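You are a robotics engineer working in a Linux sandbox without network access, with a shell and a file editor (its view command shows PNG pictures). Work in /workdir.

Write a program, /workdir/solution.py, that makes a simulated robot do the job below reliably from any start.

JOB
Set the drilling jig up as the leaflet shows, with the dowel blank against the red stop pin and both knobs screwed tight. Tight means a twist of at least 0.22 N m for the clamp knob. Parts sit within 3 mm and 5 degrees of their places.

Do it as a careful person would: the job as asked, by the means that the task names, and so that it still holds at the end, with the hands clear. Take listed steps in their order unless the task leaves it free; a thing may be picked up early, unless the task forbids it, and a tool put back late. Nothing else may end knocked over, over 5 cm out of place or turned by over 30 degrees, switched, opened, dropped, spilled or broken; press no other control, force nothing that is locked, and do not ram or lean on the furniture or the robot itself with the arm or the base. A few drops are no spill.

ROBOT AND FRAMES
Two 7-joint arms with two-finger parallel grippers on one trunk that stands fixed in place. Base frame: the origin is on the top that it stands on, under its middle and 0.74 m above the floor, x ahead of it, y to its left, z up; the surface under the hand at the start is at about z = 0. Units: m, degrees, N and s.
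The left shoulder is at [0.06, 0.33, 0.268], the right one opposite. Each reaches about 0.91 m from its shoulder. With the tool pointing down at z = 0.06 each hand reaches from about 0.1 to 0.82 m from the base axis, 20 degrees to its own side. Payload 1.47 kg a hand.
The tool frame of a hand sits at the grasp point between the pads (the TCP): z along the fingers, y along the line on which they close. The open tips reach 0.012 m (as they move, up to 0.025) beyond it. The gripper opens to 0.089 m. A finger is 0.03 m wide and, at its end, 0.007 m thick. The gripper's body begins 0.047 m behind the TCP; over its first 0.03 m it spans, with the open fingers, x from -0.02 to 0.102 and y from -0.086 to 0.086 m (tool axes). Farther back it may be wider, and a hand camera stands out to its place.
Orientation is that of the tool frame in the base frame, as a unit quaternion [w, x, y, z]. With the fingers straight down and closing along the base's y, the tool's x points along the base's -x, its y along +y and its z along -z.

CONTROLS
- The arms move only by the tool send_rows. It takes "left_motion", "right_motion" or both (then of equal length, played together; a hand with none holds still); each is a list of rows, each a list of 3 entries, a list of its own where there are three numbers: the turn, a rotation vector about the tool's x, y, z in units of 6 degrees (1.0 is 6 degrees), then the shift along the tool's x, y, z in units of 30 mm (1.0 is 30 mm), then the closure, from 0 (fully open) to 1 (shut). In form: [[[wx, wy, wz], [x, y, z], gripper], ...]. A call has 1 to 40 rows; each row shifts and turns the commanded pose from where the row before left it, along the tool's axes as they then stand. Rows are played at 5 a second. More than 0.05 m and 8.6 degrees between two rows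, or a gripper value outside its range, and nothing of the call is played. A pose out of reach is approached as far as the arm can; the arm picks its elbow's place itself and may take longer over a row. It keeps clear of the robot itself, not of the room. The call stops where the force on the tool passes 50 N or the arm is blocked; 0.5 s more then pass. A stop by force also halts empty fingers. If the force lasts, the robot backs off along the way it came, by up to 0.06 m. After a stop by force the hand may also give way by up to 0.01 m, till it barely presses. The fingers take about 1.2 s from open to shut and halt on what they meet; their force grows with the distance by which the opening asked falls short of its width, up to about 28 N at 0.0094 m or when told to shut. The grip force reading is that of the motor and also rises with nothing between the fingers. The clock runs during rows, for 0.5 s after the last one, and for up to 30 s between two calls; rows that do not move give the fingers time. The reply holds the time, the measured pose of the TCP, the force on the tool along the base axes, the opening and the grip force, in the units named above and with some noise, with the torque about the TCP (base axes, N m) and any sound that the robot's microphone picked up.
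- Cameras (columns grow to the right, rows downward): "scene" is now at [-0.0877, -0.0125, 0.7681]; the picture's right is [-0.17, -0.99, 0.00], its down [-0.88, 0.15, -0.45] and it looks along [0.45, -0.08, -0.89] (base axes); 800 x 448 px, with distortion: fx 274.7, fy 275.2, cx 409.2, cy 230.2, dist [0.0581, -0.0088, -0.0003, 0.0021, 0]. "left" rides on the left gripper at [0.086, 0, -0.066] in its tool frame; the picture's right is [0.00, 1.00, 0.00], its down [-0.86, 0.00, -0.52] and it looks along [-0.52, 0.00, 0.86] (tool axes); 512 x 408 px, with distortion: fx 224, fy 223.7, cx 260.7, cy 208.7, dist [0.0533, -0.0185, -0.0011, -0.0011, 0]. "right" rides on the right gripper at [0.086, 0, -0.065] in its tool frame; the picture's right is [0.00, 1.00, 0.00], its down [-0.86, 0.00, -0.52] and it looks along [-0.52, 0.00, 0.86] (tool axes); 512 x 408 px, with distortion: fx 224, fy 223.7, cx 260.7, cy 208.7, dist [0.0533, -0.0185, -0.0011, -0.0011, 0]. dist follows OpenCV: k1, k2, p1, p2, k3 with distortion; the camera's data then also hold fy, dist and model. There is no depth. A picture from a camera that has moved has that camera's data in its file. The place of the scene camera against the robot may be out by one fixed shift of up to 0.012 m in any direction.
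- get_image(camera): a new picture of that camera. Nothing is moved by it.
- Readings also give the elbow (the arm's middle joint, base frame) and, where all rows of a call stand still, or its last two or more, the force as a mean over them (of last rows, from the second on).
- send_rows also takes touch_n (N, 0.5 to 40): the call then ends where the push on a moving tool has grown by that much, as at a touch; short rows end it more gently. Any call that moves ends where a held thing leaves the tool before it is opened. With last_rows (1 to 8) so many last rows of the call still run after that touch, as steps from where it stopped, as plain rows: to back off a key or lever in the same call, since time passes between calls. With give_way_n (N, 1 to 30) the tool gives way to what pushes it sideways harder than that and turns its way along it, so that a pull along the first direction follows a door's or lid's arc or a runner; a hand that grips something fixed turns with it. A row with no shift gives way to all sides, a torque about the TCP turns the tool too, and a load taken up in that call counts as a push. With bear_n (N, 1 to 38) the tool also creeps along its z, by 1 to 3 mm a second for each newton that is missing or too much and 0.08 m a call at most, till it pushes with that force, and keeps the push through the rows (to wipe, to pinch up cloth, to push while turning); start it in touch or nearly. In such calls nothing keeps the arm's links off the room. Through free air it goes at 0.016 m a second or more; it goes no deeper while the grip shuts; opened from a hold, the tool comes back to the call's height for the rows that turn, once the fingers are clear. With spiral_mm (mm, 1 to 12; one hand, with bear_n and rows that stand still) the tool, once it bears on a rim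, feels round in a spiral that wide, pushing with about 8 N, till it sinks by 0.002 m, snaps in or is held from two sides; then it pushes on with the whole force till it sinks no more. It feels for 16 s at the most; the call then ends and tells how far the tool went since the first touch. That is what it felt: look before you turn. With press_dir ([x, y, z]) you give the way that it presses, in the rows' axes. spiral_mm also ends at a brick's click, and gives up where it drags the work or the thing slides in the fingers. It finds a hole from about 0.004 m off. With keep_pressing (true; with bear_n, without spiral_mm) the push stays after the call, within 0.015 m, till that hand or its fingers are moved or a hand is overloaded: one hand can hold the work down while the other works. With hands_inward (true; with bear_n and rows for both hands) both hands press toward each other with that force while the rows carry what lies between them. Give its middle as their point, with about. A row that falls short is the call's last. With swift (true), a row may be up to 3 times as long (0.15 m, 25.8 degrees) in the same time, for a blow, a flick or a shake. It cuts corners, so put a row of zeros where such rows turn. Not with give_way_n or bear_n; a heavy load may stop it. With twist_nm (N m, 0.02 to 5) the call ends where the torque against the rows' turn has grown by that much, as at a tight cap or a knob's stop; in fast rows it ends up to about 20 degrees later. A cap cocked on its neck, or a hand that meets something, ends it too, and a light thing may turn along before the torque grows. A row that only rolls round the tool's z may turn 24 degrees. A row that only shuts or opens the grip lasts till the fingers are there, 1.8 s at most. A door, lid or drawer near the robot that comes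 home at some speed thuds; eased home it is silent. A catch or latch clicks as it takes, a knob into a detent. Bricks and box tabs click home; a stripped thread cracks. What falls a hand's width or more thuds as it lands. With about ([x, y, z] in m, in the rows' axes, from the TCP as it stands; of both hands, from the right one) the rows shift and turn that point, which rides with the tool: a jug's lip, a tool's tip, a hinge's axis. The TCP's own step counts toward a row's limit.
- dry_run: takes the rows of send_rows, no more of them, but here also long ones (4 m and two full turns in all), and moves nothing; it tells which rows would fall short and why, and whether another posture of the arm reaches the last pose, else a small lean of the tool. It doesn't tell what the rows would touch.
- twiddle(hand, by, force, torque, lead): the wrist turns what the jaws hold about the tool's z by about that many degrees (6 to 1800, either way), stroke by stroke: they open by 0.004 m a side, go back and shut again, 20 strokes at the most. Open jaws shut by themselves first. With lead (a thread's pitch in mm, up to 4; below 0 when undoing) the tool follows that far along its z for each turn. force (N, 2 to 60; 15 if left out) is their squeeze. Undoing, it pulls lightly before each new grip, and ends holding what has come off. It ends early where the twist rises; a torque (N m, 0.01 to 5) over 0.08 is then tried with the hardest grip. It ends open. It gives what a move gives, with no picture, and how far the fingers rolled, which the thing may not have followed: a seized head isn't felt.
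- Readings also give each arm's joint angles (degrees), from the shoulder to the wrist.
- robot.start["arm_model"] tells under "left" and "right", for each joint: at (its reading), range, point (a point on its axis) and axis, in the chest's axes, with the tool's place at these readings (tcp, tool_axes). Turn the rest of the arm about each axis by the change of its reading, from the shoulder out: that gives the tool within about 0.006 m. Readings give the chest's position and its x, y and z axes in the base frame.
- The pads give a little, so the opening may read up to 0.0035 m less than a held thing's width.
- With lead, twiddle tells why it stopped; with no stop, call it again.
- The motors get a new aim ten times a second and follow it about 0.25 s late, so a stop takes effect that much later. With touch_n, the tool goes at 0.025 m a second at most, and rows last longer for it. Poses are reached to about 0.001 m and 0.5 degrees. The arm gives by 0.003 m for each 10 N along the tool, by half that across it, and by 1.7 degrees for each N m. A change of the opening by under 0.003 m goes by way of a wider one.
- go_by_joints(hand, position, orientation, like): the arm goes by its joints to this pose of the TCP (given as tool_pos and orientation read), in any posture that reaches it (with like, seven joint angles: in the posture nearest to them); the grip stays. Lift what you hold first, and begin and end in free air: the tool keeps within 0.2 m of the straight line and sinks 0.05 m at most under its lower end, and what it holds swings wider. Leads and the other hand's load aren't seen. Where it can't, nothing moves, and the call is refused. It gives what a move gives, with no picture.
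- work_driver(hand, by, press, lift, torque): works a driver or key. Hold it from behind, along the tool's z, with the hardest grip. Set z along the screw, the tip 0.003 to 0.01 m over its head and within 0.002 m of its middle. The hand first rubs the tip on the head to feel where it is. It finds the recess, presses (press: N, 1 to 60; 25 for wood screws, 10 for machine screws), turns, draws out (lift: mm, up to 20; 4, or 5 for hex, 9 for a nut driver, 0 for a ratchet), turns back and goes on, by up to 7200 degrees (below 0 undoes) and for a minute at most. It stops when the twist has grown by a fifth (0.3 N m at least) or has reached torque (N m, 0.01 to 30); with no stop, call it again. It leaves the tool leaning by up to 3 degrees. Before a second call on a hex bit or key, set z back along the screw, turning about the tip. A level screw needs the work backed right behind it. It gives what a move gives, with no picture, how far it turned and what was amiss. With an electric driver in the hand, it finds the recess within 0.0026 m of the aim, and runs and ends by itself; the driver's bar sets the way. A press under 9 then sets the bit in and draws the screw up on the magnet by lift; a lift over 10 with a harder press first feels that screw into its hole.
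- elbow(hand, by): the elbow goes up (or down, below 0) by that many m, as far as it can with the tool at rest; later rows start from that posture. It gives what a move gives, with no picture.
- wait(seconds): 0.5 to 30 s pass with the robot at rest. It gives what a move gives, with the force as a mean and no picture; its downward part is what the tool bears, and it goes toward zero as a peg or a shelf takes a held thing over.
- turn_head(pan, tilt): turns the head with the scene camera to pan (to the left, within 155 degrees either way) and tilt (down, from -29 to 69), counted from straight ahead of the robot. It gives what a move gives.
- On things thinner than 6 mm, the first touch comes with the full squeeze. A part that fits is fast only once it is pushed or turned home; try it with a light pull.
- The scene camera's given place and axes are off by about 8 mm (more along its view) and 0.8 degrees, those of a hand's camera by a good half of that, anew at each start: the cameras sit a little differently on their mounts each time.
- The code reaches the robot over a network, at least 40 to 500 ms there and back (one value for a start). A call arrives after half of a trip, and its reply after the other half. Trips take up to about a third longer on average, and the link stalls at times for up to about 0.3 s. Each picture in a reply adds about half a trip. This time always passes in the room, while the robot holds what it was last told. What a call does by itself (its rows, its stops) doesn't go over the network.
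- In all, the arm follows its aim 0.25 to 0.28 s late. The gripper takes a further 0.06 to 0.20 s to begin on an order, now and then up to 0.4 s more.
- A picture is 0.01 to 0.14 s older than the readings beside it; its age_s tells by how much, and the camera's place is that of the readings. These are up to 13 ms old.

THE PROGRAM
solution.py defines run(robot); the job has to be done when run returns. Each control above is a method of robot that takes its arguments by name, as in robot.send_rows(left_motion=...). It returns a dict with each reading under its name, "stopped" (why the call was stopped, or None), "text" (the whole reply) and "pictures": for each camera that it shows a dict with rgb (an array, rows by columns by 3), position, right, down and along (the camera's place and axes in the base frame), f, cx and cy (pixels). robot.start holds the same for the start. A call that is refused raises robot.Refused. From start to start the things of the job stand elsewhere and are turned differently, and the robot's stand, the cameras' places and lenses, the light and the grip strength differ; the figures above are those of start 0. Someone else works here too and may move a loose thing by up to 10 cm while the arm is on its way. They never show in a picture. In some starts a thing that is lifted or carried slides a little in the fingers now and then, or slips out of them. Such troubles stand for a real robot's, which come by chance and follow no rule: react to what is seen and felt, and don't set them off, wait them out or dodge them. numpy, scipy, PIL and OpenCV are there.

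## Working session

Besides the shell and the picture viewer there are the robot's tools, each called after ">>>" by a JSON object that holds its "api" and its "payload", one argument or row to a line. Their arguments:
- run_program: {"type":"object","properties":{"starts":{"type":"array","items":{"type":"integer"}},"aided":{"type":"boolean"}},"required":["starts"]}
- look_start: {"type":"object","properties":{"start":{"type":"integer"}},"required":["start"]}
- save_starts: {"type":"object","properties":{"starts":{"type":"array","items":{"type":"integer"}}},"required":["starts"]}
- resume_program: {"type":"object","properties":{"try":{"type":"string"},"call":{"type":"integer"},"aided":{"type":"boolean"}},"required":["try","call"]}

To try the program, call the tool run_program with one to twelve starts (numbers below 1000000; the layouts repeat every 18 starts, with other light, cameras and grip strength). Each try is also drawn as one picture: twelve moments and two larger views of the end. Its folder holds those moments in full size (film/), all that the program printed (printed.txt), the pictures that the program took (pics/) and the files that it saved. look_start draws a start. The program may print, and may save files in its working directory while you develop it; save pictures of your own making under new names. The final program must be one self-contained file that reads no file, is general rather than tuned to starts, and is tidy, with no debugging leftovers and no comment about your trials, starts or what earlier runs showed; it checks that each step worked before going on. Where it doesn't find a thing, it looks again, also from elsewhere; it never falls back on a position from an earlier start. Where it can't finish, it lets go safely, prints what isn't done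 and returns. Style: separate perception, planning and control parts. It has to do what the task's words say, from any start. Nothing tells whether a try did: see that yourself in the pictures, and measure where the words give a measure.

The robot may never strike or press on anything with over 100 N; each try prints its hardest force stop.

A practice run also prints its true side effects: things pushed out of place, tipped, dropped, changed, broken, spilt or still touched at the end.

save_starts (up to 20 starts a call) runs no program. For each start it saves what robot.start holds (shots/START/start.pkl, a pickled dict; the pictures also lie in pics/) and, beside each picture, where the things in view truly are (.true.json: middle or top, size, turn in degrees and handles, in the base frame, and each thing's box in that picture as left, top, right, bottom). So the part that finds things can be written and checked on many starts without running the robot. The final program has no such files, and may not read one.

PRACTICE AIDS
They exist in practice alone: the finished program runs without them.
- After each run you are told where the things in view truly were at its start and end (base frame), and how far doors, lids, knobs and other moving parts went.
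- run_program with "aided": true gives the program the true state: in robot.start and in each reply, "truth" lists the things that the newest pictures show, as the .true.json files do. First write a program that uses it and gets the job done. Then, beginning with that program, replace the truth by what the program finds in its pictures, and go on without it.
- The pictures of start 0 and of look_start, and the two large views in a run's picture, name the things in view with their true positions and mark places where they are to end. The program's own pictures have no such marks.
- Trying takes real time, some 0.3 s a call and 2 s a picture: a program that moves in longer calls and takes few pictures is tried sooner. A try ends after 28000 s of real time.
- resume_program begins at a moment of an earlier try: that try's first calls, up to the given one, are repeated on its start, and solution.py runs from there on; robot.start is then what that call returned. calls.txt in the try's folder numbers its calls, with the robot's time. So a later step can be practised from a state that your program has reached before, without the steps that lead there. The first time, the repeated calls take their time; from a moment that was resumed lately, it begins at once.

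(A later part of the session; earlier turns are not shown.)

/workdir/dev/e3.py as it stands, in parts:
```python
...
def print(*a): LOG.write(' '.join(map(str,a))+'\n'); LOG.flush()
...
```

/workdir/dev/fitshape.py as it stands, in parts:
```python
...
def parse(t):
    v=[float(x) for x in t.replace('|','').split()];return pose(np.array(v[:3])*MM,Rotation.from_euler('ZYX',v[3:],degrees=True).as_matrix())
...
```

View /workdir/runs/026_start521/film.png

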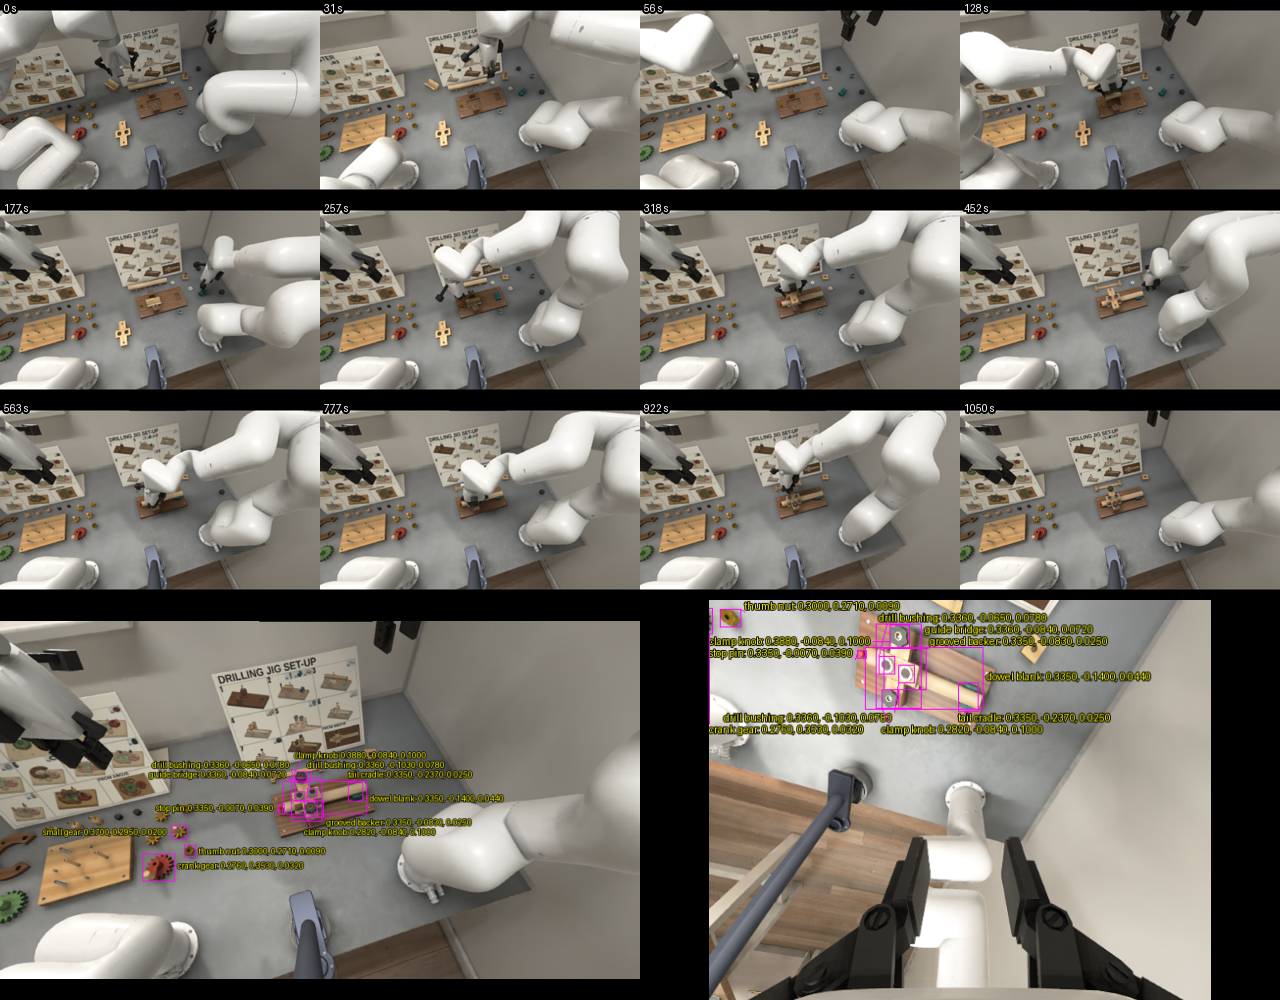

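```bash
cd /workdir && cmp solution.py tmp/final_2.py && echo same; ls runs/026_start521/ runs/026_start521/film; ls runs/026_start521/pics | tail -8; for s in 506 515 516 517; do echo $s $(ls runs/026_start$s/pics | grep -c png); done
```

```text
same
runs/026_start521/:
calls.txt
film
film.png
pics
printed.txt
solution.py

runs/026_start521/film:
00_0s.png
01_31s.png
02_56s.png
03_128s.png
04_177s.png
05_257s.png
06_318s.png
07_452s.png
08_563s.png
09_777s.png
10_922s.png
11_1050s.png
437_right.json
437_right.png
439_right.json
439_right.png
535_right.json
535_right.png
537_right.json
537_right.png
506 72
515 72
516 72
517 93
```

```bash
cd /workdir && python3 - <<'E'
import glob,cv2,numpy as np
rows=[]
for s in (507,521):
    P=sorted(glob.glob(f'runs/026_start{s}/pics/*.png'))
    sel=[P[-15],P[-3],P[-2],P[-1]]
    r=[]
    for p in sel:
        im=cv2.imread(p)[60:360,76:436].copy();cv2.putText(im,f'{s} '+p.split('/')[-1][:-4],(4,16),0,0.55,(0,255,255),2);r.append(im)
    rows.append(np.hstack(r))
cv2.imwrite('tmp/v.png',np.vstack(rows))
E
```

```text
(no output)
```

View /workdir/tmp/v.png

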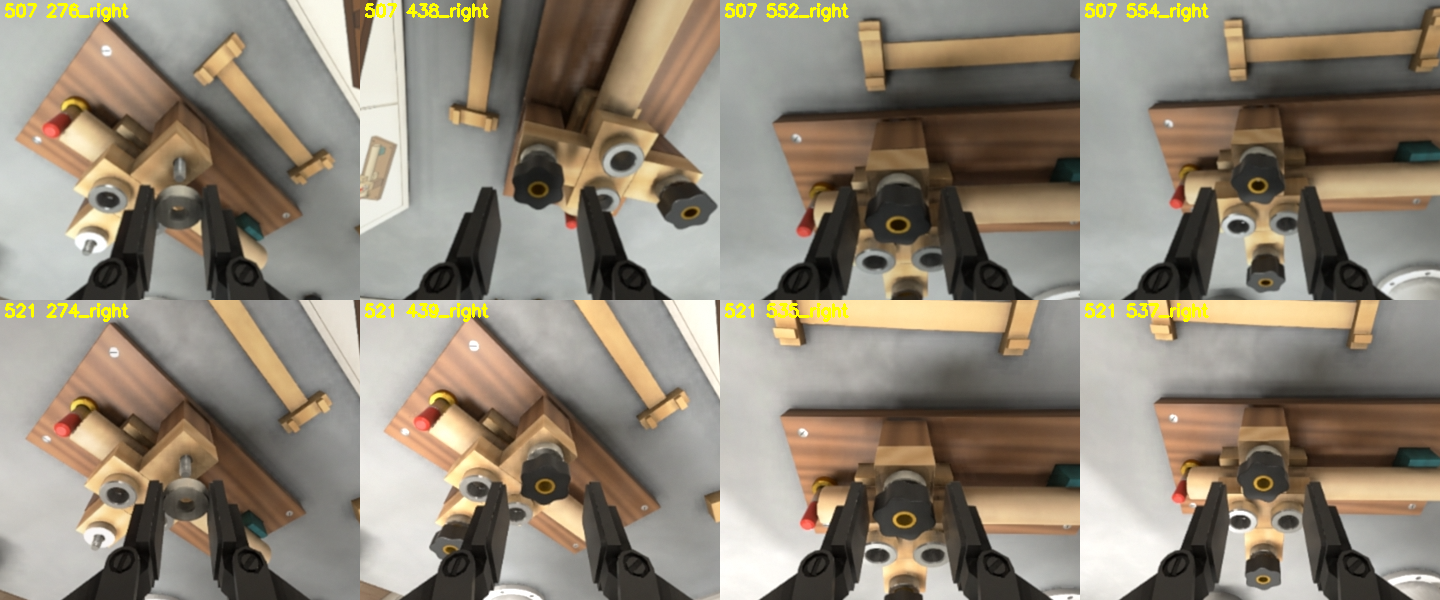

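```bash
cd /workdir && ls runs/026_start516/pics | grep png | tr '\n' ' ' | sed 's/.png//g'; echo; ls runs/026_start517/pics | grep png | tail -26 | tr '\n' ' ' | sed 's/.png//g'; python3 - <<'E'
import glob,cv2,numpy as np
def sheet(P,path,cols=5):
    r=[]
    for p in P:
        im=cv2.resize(cv2.imread(p),(300,239),interpolation=cv2.INTER_AREA);cv2.putText(im,p.split('start')[1][:3]+' '+p.split('/')[-1][:-4],(4,16),0,0.5,(0,255,255),2);r.append(im)
    r+=[np.zeros_like(r[0])]*(-len(r)%cols)
    cv2.imwrite(path,np.vstack([np.hstack(r[i:i+cols]) for i in range(0,len(r),cols)]))
A=sorted(glob.glob('runs/026_start516/pics/*.png'));B=sorted(glob.glob('runs/026_start517/pics/*.png'))
sheet(A[35:45]+B[-15:-5],'tmp/v.png')
E
```

```text
000_left 000_right 000_scene 001_right 002_left 003_scene 011_right 015_right 018_right 022_right 025_right 031_right 035_right 038_right 046_left 049_left 053_left 056_left 060_left 064_left 068_left 077_left 086_left 088_left 103_left 111_left 117_left 119_left 124_left 134_left 142_left 145_left 150_left 158_left 166_left 168_left 178_right 185_right 188_right 191_right 195_right 202_right 208_right 210_right 216_right 225_right 230_right 232_right 242_left 252_left 257_left 259_left 263_left 271_left 276_left 279_left 283_left 290_left 296_left 298_left 303_left 312_left 324_left 327_left 422_left 424_left 432_right 441_right 452_right 455_right 545_right 547_right 
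723_right 728_right 731_right 734_right 737_right 741_right 744_right 747_right 751_right 756_left 759_left 765_left 771_left 775_left 778_left 786_right 790_right 794_right 800_right 807_right 816_right 824_right 836_right 839_right 930_right 932_right 
```

View /workdir/tmp/v.png

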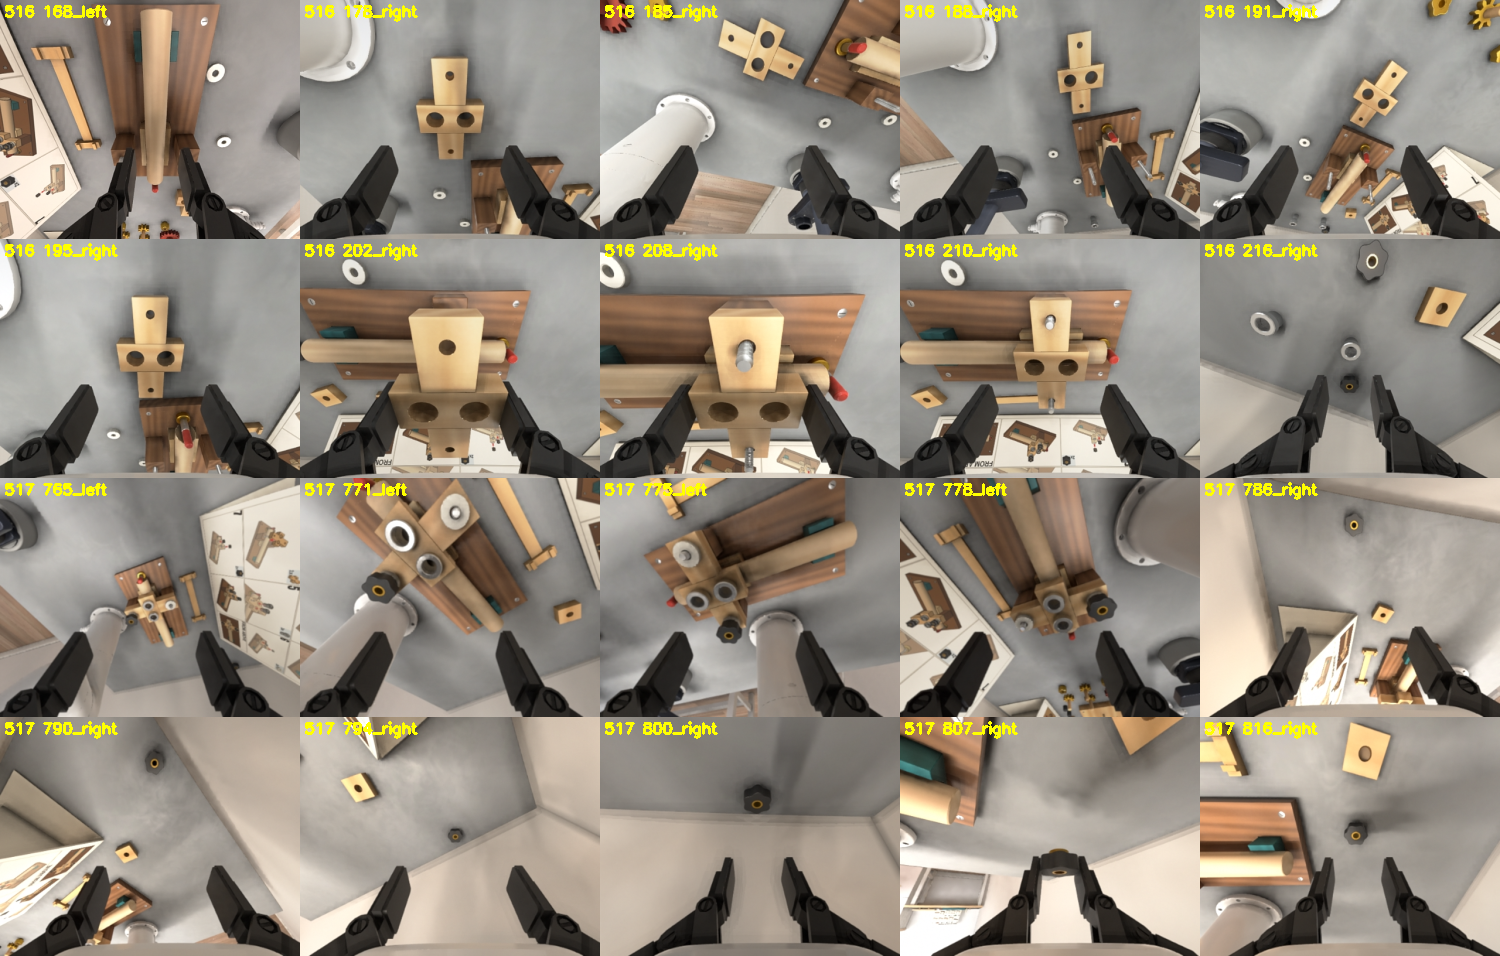

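```bash
cd /workdir && python3 - <<'E'
import glob,cv2,numpy as np
def sheet(P,path,cols=5):
    r=[]
    for p in P:
        im=cv2.resize(cv2.imread(p),(300,239),interpolation=cv2.INTER_AREA);cv2.putText(im,p.split('start')[1][:3]+' '+p.split('/')[-1][:-4],(4,16),0,0.5,(0,255,255),2);r.append(im)
    r+=[np.zeros_like(r[0])]*(-len(r)%cols)
    cv2.imwrite(path,np.vstack([np.hstack(r[i:i+cols]) for i in range(0,len(r),cols)]))
g=lambda s:sorted(glob.glob(f'runs/026_start{s}/pics/*.png'))
B=g(517);print([p.split('/')[-1][:-4] for p in B[-34:-24]])
sheet(B[-31:-26]+g(506)[36:41]+g(515)[40:50],'tmp/v.png')
E
```

```text
['362_left', '375_left', '378_left', '694_left', '696_left', '707_right', '717_right', '720_right', '723_right', '728_right']
```

View /workdir/tmp/v.png

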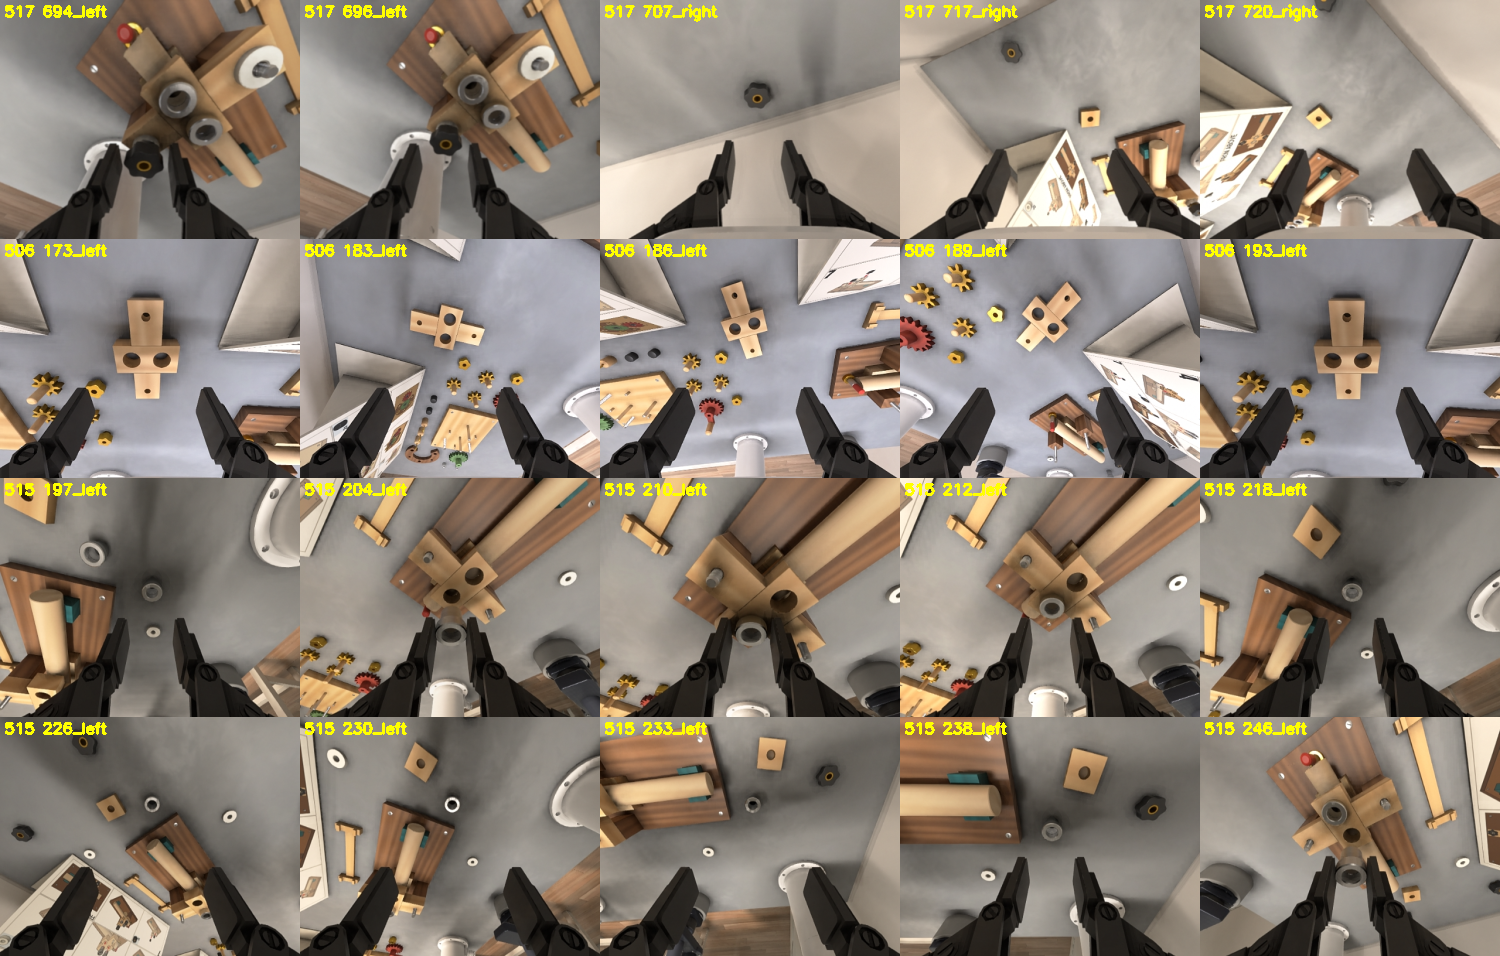

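>>> {"api": "run_program", "payload": {
  "starts": [612,616,617,618,619,620,622,624,625,626]
}}

```text
start 612: the program ran to its end; ended at 1037 s after 470 calls; force stops 0; side effects: none; picture: runs/027_start612/film.png
truly, at the start (base frame, m): grooved backer middle [0.433, 0.155, 0.015], turned -115.0 degrees; tail cradle middle [0.166, -0.227, 0.015], turned -18.0 degrees; stop pin middle [0.374, -0.29, 0.033], turned -76.0 degrees; dowel blank middle [0.46, -0.082, 0.028], turned -86.0 degrees; guide bridge middle [0.202, 0.164, 0.011], turned 138.0 degrees; drill bushing middle [0.274, -0.253, 0.016], turned -91.0 degrees; thick washer middle [0.373, -0.42, 0.004], turned 119.0 degrees; drill bushing middle [0.287, -0.358, 0.016], turned -66.0 degrees; thick washer middle [0.11, -0.22, 0.004], turned 28.0 degrees; clamp knob middle [0.459, -0.424, 0.009], turned 98.0 degrees; clamp knob middle [0.47, -0.332, 0.009], turned -157.0 degrees; drilling jig leaflet middle [0.606, -0.083, 0.133], turned -90.0 degrees; single dowel rest middle [0.46, -0.082, 0.009], turned -86.0 degrees; pin stand middle [0.374, -0.29, 0.008], turned -76.0 degrees
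truly, at the end (base frame, m): grooved backer middle [0.335, -0.033, 0.025], turned -90.0 degrees; tail cradle middle [0.335, -0.187, 0.025], turned -90.0 degrees; stop pin middle [0.335, 0.043, 0.039], turned -32.0 degrees; dowel blank middle [0.335, -0.09, 0.045], turned -90.0 degrees; guide bridge middle [0.335, -0.034, 0.072], turned 90.0 degrees; drill bushing middle [0.335, -0.053, 0.078], turned -76.0 degrees; thick washer middle [0.282, -0.033, 0.087], turned -166.0 degrees; drill bushing middle [0.335, -0.015, 0.078], turned -6.0 degrees; thick washer middle [0.388, -0.033, 0.087], turned -17.0 degrees; clamp knob middle [0.388, -0.033, 0.1], turned 122.0 degrees; clamp knob middle [0.282, -0.034, 0.1], turned -134.0 degrees; thumb nut middle [0.3, 0.322, 0.009], turned -90.0 degrees; small gear middle [0.37, 0.346, 0.02], turned -70.0 degrees
A clamp knob is tight, at a twist of 0.40 N m.
A clamp knob is tight, at a twist of 0.43 N m.
The jig is set up, and both knobs are tight.

start 616: the program ran to its end; ended at 1049 s after 517 calls; force stops 0; side effects: none; picture: runs/027_start616/film.png
truly, at the start (base frame, m): grooved backer middle [0.169, 0.009, 0.015], turned 134.0 degrees; tail cradle middle [0.197, -0.139, 0.015], turned -101.0 degrees; stop pin middle [0.382, -0.221, 0.033], turned -80.0 degrees; dowel blank middle [0.455, -0.064, 0.028], turned -92.0 degrees; guide bridge middle [0.275, 0.238, 0.011], turned 37.0 degrees; drill bushing middle [0.569, -0.293, 0.016], turned -102.0 degrees; thick washer middle [0.31, -0.237, 0.004], turned 32.0 degrees; drill bushing middle [0.179, -0.22, 0.016], turned 7.0 degrees; clamp knob middle [0.391, -0.426, 0.009], turned -77.0 degrees; clamp knob middle [0.504, -0.309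, 0.009], turned -58.0 degrees; drilling jig leaflet middle [0.613, -0.035, 0.133], turned -90.0 degrees; single dowel rest middle [0.455, -0.064, 0.009], turned -92.0 degrees; pin stand middle [0.382, -0.221, 0.008], turned -80.0 degrees
truly, at the end (base frame, m): grooved backer middle [0.335, 0.017, 0.025], turned 90.0 degrees; tail cradle middle [0.335, -0.137, 0.025], turned -90.0 degrees; stop pin middle [0.335, 0.093, 0.039], turned -67.0 degrees; dowel blank middle [0.335, -0.04, 0.045], turned -90.0 degrees; guide bridge middle [0.336, 0.017, 0.072], turned 90.0 degrees; drill bushing middle [0.335, -0.002, 0.078], turned -85.0 degrees; thick washer middle [0.282, 0.016, 0.087], turned 47.0 degrees; drill bushing middle [0.336, 0.036, 0.078], turned 36.0 degrees; thick washer middle [0.389, 0.016, 0.087], turned -146.0 degrees; clamp knob middle [0.388, 0.016, 0.1], turned -134.0 degrees; clamp knob middle [0.282, 0.016, 0.1], turned -27.0 degrees; thumb nut middle [0.3, 0.371, 0.009], turned -90.0 degrees; small gear middle [0.37, 0.395, 0.02], turned -70.0 degrees; crank gear middle [0.276, 0.453, 0.032], turned 170.0 degrees
A clamp knob is tight, at a twist of 0.38 N m.
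A clamp knob is tight, at a twist of 0.44 N m.
The jig is set up, and both knobs are tight.

start 617: the program ran to its end; ended at 1025 s after 510 calls; force stops 0; side effects: none; picture: runs/027_start617/film.png
truly, at the start (base frame, m): grooved backer middle [0.416, 0.16, 0.015], turned -74.0 degrees; stop pin middle [0.459, -0.268, 0.033], turned -99.0 degrees; dowel blank middle [0.467, -0.04, 0.028], turned -80.0 degrees; guide bridge middle [0.236, 0.143, 0.011], turned -151.0 degrees; drill bushing middle [0.231, -0.29, 0.016], turned -128.0 degrees; thick washer middle [0.226, -0.143, 0.004], turned 13.0 degrees; drill bushing middle [0.519, -0.456, 0.016], turned -163.0 degrees; clamp knob middle [0.369, -0.436, 0.009], turned 2.0 degrees; clamp knob middle [0.324, -0.35, 0.009], turned 62.0 degrees; drilling jig leaflet middle [0.617, -0.132, 0.133], turned -90.0 degrees; single dowel rest middle [0.467, -0.04, 0.009], turned -80.0 degrees; pin stand middle [0.459, -0.268, 0.008], turned -99.0 degrees; thumb nut middle [0.44, 0.271, 0.009], turned -90.0 degrees; small gear middle [0.37, 0.295, 0.02], turned -70.0 degrees; thumb nut middle [0.3, 0.271, 0.009], turned -90.0 degrees; small gear middle [0.44, 0.342, 0.02], turned -50.0 degrees
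truly, at the end (base frame, m): grooved backer middle [0.335, -0.083, 0.025], turned -90.0 degrees; tail cradle middle [0.335, -0.237, 0.025], turned -90.0 degrees; stop pin middle [0.335, -0.007, 0.039], turned -54.0 degrees; dowel blank middle [0.335, -0.14, 0.045], turned -90.0 degrees; guide bridge middle [0.334, -0.084, 0.072], turned -90.0 degrees; drill bushing middle [0.334, -0.066, 0.078], turned -113.0 degrees; thick washer middle [0.281, -0.084, 0.087], turned 27.0 degrees; drill bushing middle [0.334, -0.104, 0.078], turned -86.0 degrees; thick washer middle [0.387, -0.084, 0.087], turned -73.0 degrees; clamp knob middle [0.388, -0.084, 0.1], turned 78.0 degrees; clamp knob middle [0.282, -0.084, 0.1], turned 75.0 degrees; thumb nut middle [0.3, 0.271, 0.009], turned -90.0 degrees; small gear middle [0.37, 0.295, 0.02], turned -70.0 degrees; crank gear middle [0.276, 0.353, 0.032], turned 170.0 degrees
A clamp knob is tight, at a twist of 0.44 N m.
A clamp knob is tight, at a twist of 0.44 N m.
The jig is set up, and both knobs are tight.

start 618: the program ran to its end; ended at 1012 s after 503 calls; force stops 0; side effects: none; picture: runs/027_start618/film.png
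truly, at the start (base frame, m): grooved backer middle [0.447, 0.202, 0.015], turned -108.0 degrees; tail cradle middle [0.464, -0.418, 0.015], turned 78.0 degrees; stop pin middle [0.368, -0.315, 0.033], turned -116.0 degrees; dowel blank middle [0.471, -0.01, 0.028], turned -94.0 degrees; guide bridge middle [0.243, 0.235, 0.011], turned 44.0 degrees; drill bushing middle [0.229, 0.054, 0.016], turned 19.0 degrees; thick washer middle [0.469, -0.21, 0.004], turned -134.0 degrees; drill bushing middle [0.263, -0.231, 0.016], turned -158.0 degrees; thick washer middle [0.261, -0.293, 0.004], turned -2.0 degrees; clamp knob middle [0.361, -0.216, 0.009], turned 98.0 degrees; clamp knob middle [0.587, -0.299, 0.009], turned 155.0 degrees; pin stand middle [0.368, -0.315, 0.008], turned -116.0 degrees; single dowel rest middle [0.471, -0.01, 0.009], turned -94.0 degrees; drilling jig leaflet middle [0.617, -0.032, 0.133], turned -90.0 degrees; thumb nut middle [0.44, 0.372, 0.009], turned -90.0 degrees; thumb nut middle [0.3, 0.372, 0.009], turned -90.0 degrees
truly, at the end (base frame, m): grooved backer middle [0.335, 0.017, 0.025], turned -90.0 degrees; tail cradle middle [0.335, -0.137, 0.025], turned 90.0 degrees; stop pin middle [0.335, 0.093, 0.039], turned -57.0 degrees; dowel blank middle [0.335, -0.04, 0.044], turned -90.0 degrees; guide bridge middle [0.335, 0.017, 0.072], turned 91.0 degrees; drill bushing middle [0.336, -0.002, 0.078], turned -26.0 degrees; thick washer middle [0.388, 0.016, 0.087], turned -104.0 degrees; drill bushing middle [0.335, 0.035, 0.078], turned -127.0 degrees; thick washer middle [0.283, 0.016, 0.087], turned 13.0 degrees; clamp knob middle [0.282, 0.016, 0.1], turned 96.0 degrees; clamp knob middle [0.388, 0.017, 0.1], turned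 -89.0 degrees; thumb nut middle [0.3, 0.372, 0.009], turned -90.0 degrees; small gear middle [0.37, 0.396, 0.02], turned -70.0 degrees; crank gear middle [0.276, 0.453, 0.032], turned 170.0 degrees; thumb nut middle [0.44, 0.372, 0.009], turned -90.0 degrees; small gear middle [0.37, 0.468, 0.02], turned -90.0 degrees
A clamp knob is tight, at a twist of 0.38 N m.
A clamp knob is tight, at a twist of 0.39 N m.
The jig is set up, and both knobs are tight.

start 619: the program ran to its end; ended at 984 s after 495 calls; force stops 0; side effects: none; picture: runs/027_start619/film.png
truly, at the start (base frame, m): grooved backer middle [0.43, 0.168, 0.015], turned 72.0 degrees; tail cradle middle [0.308, -0.311, 0.015], turned -64.0 degrees; stop pin middle [0.441, -0.401, 0.033], turned -77.0 degrees; dowel blank middle [0.45, -0.153, 0.028], turned -88.0 degrees; guide bridge middle [0.239, 0.151, 0.011], turned -157.0 degrees; drill bushing middle [0.566, -0.428, 0.016], turned -91.0 degrees; thick washer middle [0.207, -0.31, 0.004], turned 98.0 degrees; thick washer middle [0.184, -0.242, 0.004], turned -53.0 degrees; clamp knob middle [0.214, -0.422, 0.009], turned -16.0 degrees; clamp knob middle [0.318, -0.4, 0.009], turned -152.0 degrees; pin stand middle [0.441, -0.401, 0.008], turned -77.0 degrees; drilling jig leaflet middle [0.617, -0.132, 0.133], turned -90.0 degrees; single dowel rest middle [0.45, -0.153, 0.009], turned -88.0 degrees
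truly, at the end (base frame, m): grooved backer middle [0.335, -0.083, 0.025], turned 90.0 degrees; tail cradle middle [0.335, -0.237, 0.025], turned -90.0 degrees; stop pin middle [0.335, -0.007, 0.039], turned -16.0 degrees; dowel blank middle [0.335, -0.14, 0.045], turned -90.0 degrees; guide bridge middle [0.335, -0.084, 0.072], turned 90.0 degrees; drill bushing middle [0.334, -0.065, 0.078], turned -30.0 degrees; thick washer middle [0.389, -0.084, 0.087], turned 127.0 degrees; drill bushing middle [0.335, -0.103, 0.078], turned 118.0 degrees; thick washer middle [0.282, -0.084, 0.087], turned -38.0 degrees; clamp knob middle [0.388, -0.084, 0.1], turned 154.0 degrees; clamp knob middle [0.282, -0.084, 0.1], turned -134.0 degrees; thumb nut middle [0.3, 0.271, 0.009], turned -90.0 degrees; small gear middle [0.37, 0.295, 0.02], turned -70.0 degrees; crank gear middle [0.276, 0.353, 0.032], turned 170.0 degrees
A clamp knob is tight, at a twist of 0.43 N m.
A clamp knob is tight, at a twist of 0.40 N m.
The jig is set up, and both knobs are tight.

start 620: the program ran to its end; ended at 1136 s after 558 calls; force stops 0; side effects: none; picture: runs/027_start620/film.png
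truly, at the start (base frame, m): grooved backer middle [0.397, 0.109, 0.015], turned 119.0 degrees; tail cradle middle [0.177, -0.403, 0.015], turned 172.0 degrees; stop pin middle [0.451, -0.383, 0.033], turned -112.0 degrees; dowel blank middle [0.448, -0.153, 0.028], turned -89.0 degrees; guide bridge middle [0.127, -0.114, 0.011], turned 116.0 degrees; drill bushing middle [0.224, -0.219, 0.016], turned 135.0 degrees; thick washer middle [0.19, -0.346, 0.004], turned 84.0 degrees; drill bushing middle [0.27, -0.525, 0.016], turned 161.0 degrees; thick washer middle [0.164, -0.222, 0.004], turned 91.0 degrees; clamp knob middle [0.346, -0.519, 0.009], turned -51.0 degrees; clamp knob middle [0.419, -0.448, 0.009], turned 145.0 degrees; single dowel rest middle [0.448, -0.153, 0.009], turned -89.0 degrees; drilling jig leaflet middle [0.617, -0.132, 0.133], turned -90.0 degrees; pin stand middle [0.451, -0.383, 0.008], turned -112.0 degrees; thumb nut middle [0.44, 0.272, 0.009], turned -90.0 degrees; thumb nut middle [0.3, 0.272, 0.009], turned -90.0 degrees
truly, at the end (base frame, m): grooved backer middle [0.335, -0.083, 0.025], turned 90.0 degrees; tail cradle middle [0.335, -0.237, 0.025], turned -90.0 degrees; stop pin middle [0.335, -0.007, 0.039], turned -53.0 degrees; dowel blank middle [0.335, -0.14, 0.045], turned -90.0 degrees; guide bridge middle [0.334, -0.084, 0.072], turned -90.0 degrees; drill bushing middle [0.334, -0.065, 0.078], turned 150.0 degrees; thick washer middle [0.389, -0.084, 0.087], turned 114.0 degrees; drill bushing middle [0.335, -0.103, 0.078], turned -124.0 degrees; thick washer middle [0.283, -0.084, 0.087], turned 91.0 degrees; clamp knob middle [0.388, -0.083, 0.1], turned -86.0 degrees; clamp knob middle [0.282, -0.084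, 0.1], turned 171.0 degrees; thumb nut middle [0.3, 0.272, 0.009], turned -90.0 degrees; small gear middle [0.37, 0.296, 0.02], turned -70.0 degrees; crank gear middle [0.276, 0.353, 0.032], turned 170.0 degrees
the tail cradle slipped out of the right hand; trying again
the left hand missed the washer; trying again
A clamp knob is tight, at a twist of 0.44 N m.
A clamp knob is tight, at a twist of 0.39 N m.
The jig is set up, and both knobs are tight.

start 622: the program ran to its end; ended at 1016 s after 512 calls; force stops 0; side effects: none; picture: runs/027_start622/film.png
truly, at the start (base frame, m): grooved backer middle [0.409, 0.256, 0.015], turned -74.0 degrees; tail cradle middle [0.228, -0.232, 0.015], turned 144.0 degrees; stop pin middle [0.456, -0.286, 0.033], turned -122.0 degrees; dowel blank middle [0.468, -0.002, 0.028], turned -91.0 degrees; guide bridge middle [0.188, 0.194, 0.011], turned -43.0 degrees; drill bushing middle [0.199, 0.044, 0.016], turned -107.0 degrees; thick washer middle [0.33, -0.275, 0.004], turned 108.0 degrees; drill bushing middle [0.387, -0.263, 0.016], turned 15.0 degrees; thick washer middle [0.214, -0.086, 0.004], turned 155.0 degrees; clamp knob middle [0.446, -0.422, 0.009], turned -71.0 degrees; clamp knob middle [0.52, -0.38, 0.009], turned -123.0 degrees; pin stand middle [0.456, -0.286, 0.008], turned -122.0 degrees; single dowel rest middle [0.468, -0.002, 0.009], turned -91.0 degrees; drilling jig leaflet middle [0.617, -0.032, 0.133], turned -90.0 degrees
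truly, at the end (base frame, m): grooved backer middle [0.335, 0.016, 0.025], turned -90.0 degrees; tail cradle middle [0.335, -0.138, 0.025], turned 90.0 degrees; stop pin middle [0.335, 0.093, 0.039], turned -78.0 degrees; dowel blank middle [0.335, -0.04, 0.045], turned -90.0 degrees; guide bridge middle [0.335, 0.016, 0.072], turned -90.0 degrees; drill bushing middle [0.335, -0.003, 0.078], turned 178.0 degrees; thick washer middle [0.388, 0.016, 0.087], turned 123.0 degrees; drill bushing middle [0.335, 0.035, 0.078], turned 63.0 degrees; thick washer middle [0.282, 0.016, 0.087], turned 170.0 degrees; clamp knob middle [0.282, 0.016, 0.1], turned -86.0 degrees; clamp knob middle [0.388, 0.017, 0.1], turned -103.0 degrees; thumb nut middle [0.3, 0.372, 0.009], turned -90.0 degrees; small gear middle [0.37, 0.396, 0.02], turned -70.0 degrees; crank gear middle [0.276, 0.453, 0.032], turned 170.0 degrees; thumb nut middle [0.44, 0.372, 0.009], turned -90.0 degrees; small gear middle [0.37, 0.468, 0.02], turned -90.0 degrees
A clamp knob is tight, at a twist of 0.42 N m.
A clamp knob is tight, at a twist of 0.40 N m.
The jig is set up, and both knobs are tight.

start 624: the program ran to its end; ended at 1090 s after 521 calls; force stops 0; side effects: none; picture: runs/027_start624/film.png
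truly, at the start (base frame, m): grooved backer middle [0.346, 0.218, 0.015], turned -4.0 degrees; tail cradle middle [0.141, -0.23, 0.015], turned -151.0 degrees; stop pin middle [0.406, -0.231, 0.033], turned -71.0 degrees; dowel blank middle [0.421, -0.049, 0.028], turned -88.0 degrees; guide bridge middle [0.186, 0.214, 0.011], turned -4.0 degrees; drill bushing middle [0.334, -0.333, 0.016], turned 55.0 degrees; thick washer middle [0.196, -0.103, 0.004], turned 92.0 degrees; thick washer middle [0.148, 0.028, 0.004], turned 59.0 degrees; clamp knob middle [0.304, -0.235, 0.009], turned 167.0 degrees; clamp knob middle [0.369, -0.399, 0.009], turned 91.0 degrees; drilling jig leaflet middle [0.567, -0.032, 0.133], turned -90.0 degrees; pin stand middle [0.406, -0.231, 0.008], turned -71.0 degrees; single dowel rest middle [0.421, -0.049, 0.009], turned -88.0 degrees
truly, at the end (base frame, m): grooved backer middle [0.285, 0.016, 0.025], turned -90.0 degrees; tail cradle middle [0.285, -0.137, 0.025], turned 90.0 degrees; stop pin middle [0.285, 0.093, 0.039], turned -56.0 degrees; dowel blank middle [0.285, -0.04, 0.044], turned -90.0 degrees; guide bridge middle [0.284, 0.016, 0.072], turned -90.0 degrees; drill bushing middle [0.284, 0.035, 0.078], turned 116.0 degrees; thick washer middle [0.232, 0.016, 0.087], turned 107.0 degrees; drill bushing middle [0.284, -0.004, 0.078], turned -151.0 degrees; thick washer middle [0.339, 0.017, 0.087], turned 88.0 degrees; clamp knob middle [0.338, 0.016, 0.1], turned 155.0 degrees; clamp knob middle [0.232, 0.016, 0.1], turned 127.0 degrees; small gear middle [0.32, 0.395, 0.02], turned -70.0 degrees; thumb nut middle [0.25, 0.371, 0.009], turned -90.0 degrees; thumb nut middle [0.39, 0.371, 0.009], turned -90.0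 degrees; small gear middle [0.39, 0.442, 0.02], turned -50.0 degrees; small gear middle [0.32, 0.468, 0.02], turned -90.0 degrees
the right hand missed the drill bushing; trying again
A clamp knob is tight, at a twist of 0.40 N m.
A clamp knob is tight, at a twist of 0.38 N m.
The jig is set up, and both knobs are tight.

start 625: the program ran to its end; ended at 1665 s after 789 calls; force stops 0; side effects: none; picture: runs/027_start625/film.png
truly, at the start (base frame, m): grooved backer middle [0.436, -0.032, 0.015], turned -81.0 degrees; tail cradle middle [0.272, -0.69, 0.015], turned 170.0 degrees; stop pin middle [0.356, -0.565, 0.033], turned -104.0 degrees; dowel blank middle [0.356, -0.341, 0.028], turned -89.0 degrees; guide bridge middle [0.146, -0.052, 0.011], turned 102.0 degrees; drill bushing middle [0.108, -0.476, 0.016], turned 162.0 degrees; thick washer middle [0.046, -0.584, 0.004], turned -168.0 degrees; drill bushing middle [0.106, -0.229, 0.016], turned -18.0 degrees; thick washer middle [0.364, -0.657, 0.004], turned 82.0 degrees; clamp knob middle [0.214, -0.616, 0.009], turned -128.0 degrees; clamp knob middle [0.382, -0.723, 0.009], turned 151.0 degrees; thumb nut middle [0.34, 0.071, 0.009], turned -90.0 degrees; small gear middle [0.27, 0.095, 0.02], turned -70.0 degrees; small gear middle [0.34, 0.142, 0.02], turned -50.0 degrees; thumb nut middle [0.2, 0.071, 0.009], turned -90.0 degrees; small gear middle [0.27, 0.168, 0.02], turned -90.0 degrees
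truly, at the end (base frame, m): grooved backer middle [0.235, -0.283, 0.025], turned -90.0 degrees; tail cradle middle [0.235, -0.437, 0.025], turned 90.0 degrees; stop pin middle [0.235, -0.207, 0.039], turned 108.0 degrees; dowel blank middle [0.235, -0.34, 0.044], turned 90.0 degrees; guide bridge middle [0.235, -0.284, 0.072], turned 90.0 degrees; drill bushing middle [0.235, -0.265, 0.078], turned -153.0 degrees; thick washer middle [0.183, -0.283, 0.087], turned -169.0 degrees; drill bushing middle [0.235, -0.303, 0.078], turned -18.0 degrees; thick washer middle [0.289, -0.283, 0.087], turned 142.0 degrees; clamp knob middle [0.182, -0.284, 0.1], turned 78.0 degrees; clamp knob middle [0.288, -0.284, 0.1], turned 172.0 degrees
A clamp knob is tight, at a twist of 0.36 N m.
A clamp knob is tight, at a twist of 0.42 N m.
The jig is set up, and both knobs are tight.

start 626: the program ran to its end; ended at 1139 s after 482 calls; force stops 0; side effects: none; picture: runs/027_start626/film.png
truly, at the start (base frame, m): grooved backer middle [0.414, 0.172, 0.015], turned 24.0 degrees; tail cradle middle [0.229, -0.134, 0.015], turned 26.0 degrees; stop pin middle [0.478, -0.189, 0.033], turned -97.0 degrees; dowel blank middle [0.465, -0.018, 0.028], turned -95.0 degrees; guide bridge middle [0.172, 0.103, 0.011], turned -74.0 degrees; drill bushing middle [0.302, -0.238, 0.016], turned 64.0 degrees; thick washer middle [0.128, -0.018, 0.004], turned -100.0 degrees; drill bushing middle [0.176, -0.018, 0.016], turned -22.0 degrees; thick washer middle [0.487, -0.354, 0.004], turned 148.0 degrees; clamp knob middle [0.406, -0.267, 0.009], turned -48.0 degrees; clamp knob middle [0.472, -0.281, 0.009], turned 104.0 degrees; pin stand middle [0.478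, -0.189, 0.008], turned -97.0 degrees; single dowel rest middle [0.465, -0.018, 0.009], turned -95.0 degrees; drilling jig leaflet middle [0.613, -0.028, 0.133], turned -90.0 degrees
truly, at the end (base frame, m): grooved backer middle [0.335, 0.016, 0.025], turned 90.0 degrees; tail cradle middle [0.335, -0.137, 0.025], turned -90.0 degrees; stop pin middle [0.335, 0.093, 0.039], turned -47.0 degrees; dowel blank middle [0.335, -0.04, 0.044], turned -90.0 degrees; guide bridge middle [0.334, 0.016, 0.072], turned -90.0 degrees; drill bushing middle [0.334, 0.035, 0.078], turned 79.0 degrees; thick washer middle [0.283, 0.016, 0.087], turned -100.0 degrees; drill bushing middle [0.334, -0.004, 0.078], turned -7.0 degrees; thick washer middle [0.388, 0.017, 0.087], turned -167.0 degrees; clamp knob middle [0.388, 0.016, 0.1], turned -23.0 degrees; clamp knob middle [0.282, 0.016, 0.1], turned 109.0 degrees; thumb nut middle [0.3, 0.371, 0.009], turned -90.0 degrees; small gear middle [0.37, 0.395, 0.02], turned -70.0 degrees; crank gear middle [0.276, 0.453, 0.032], turned 170.0 degrees
A clamp knob is tight, at a twist of 0.43 N m.
A clamp knob is tight, at a twist of 0.43 N m.
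The jig is set up, and both knobs are tight.
```

```bash
cd /workdir && cmp solution.py tmp/final_2.py && echo same && wc -l solution.py && python3 -c "import ast;ast.parse(open('solution.py').read());print('parses')" && grep -nE "open\(|pickle|truth|imwrite|\.save\(|np\.load|TODO|DEBUG" solution.py; ls -t | head -20
```

```text
same
2390 solution.py
parses
runs
tmp
solution.py
src_bak8
dev
src_bak7
src_bak6
src_bak5
src
src_bak4
src_bak3
src_bak2
src_bak1
shots
pics
start0
```

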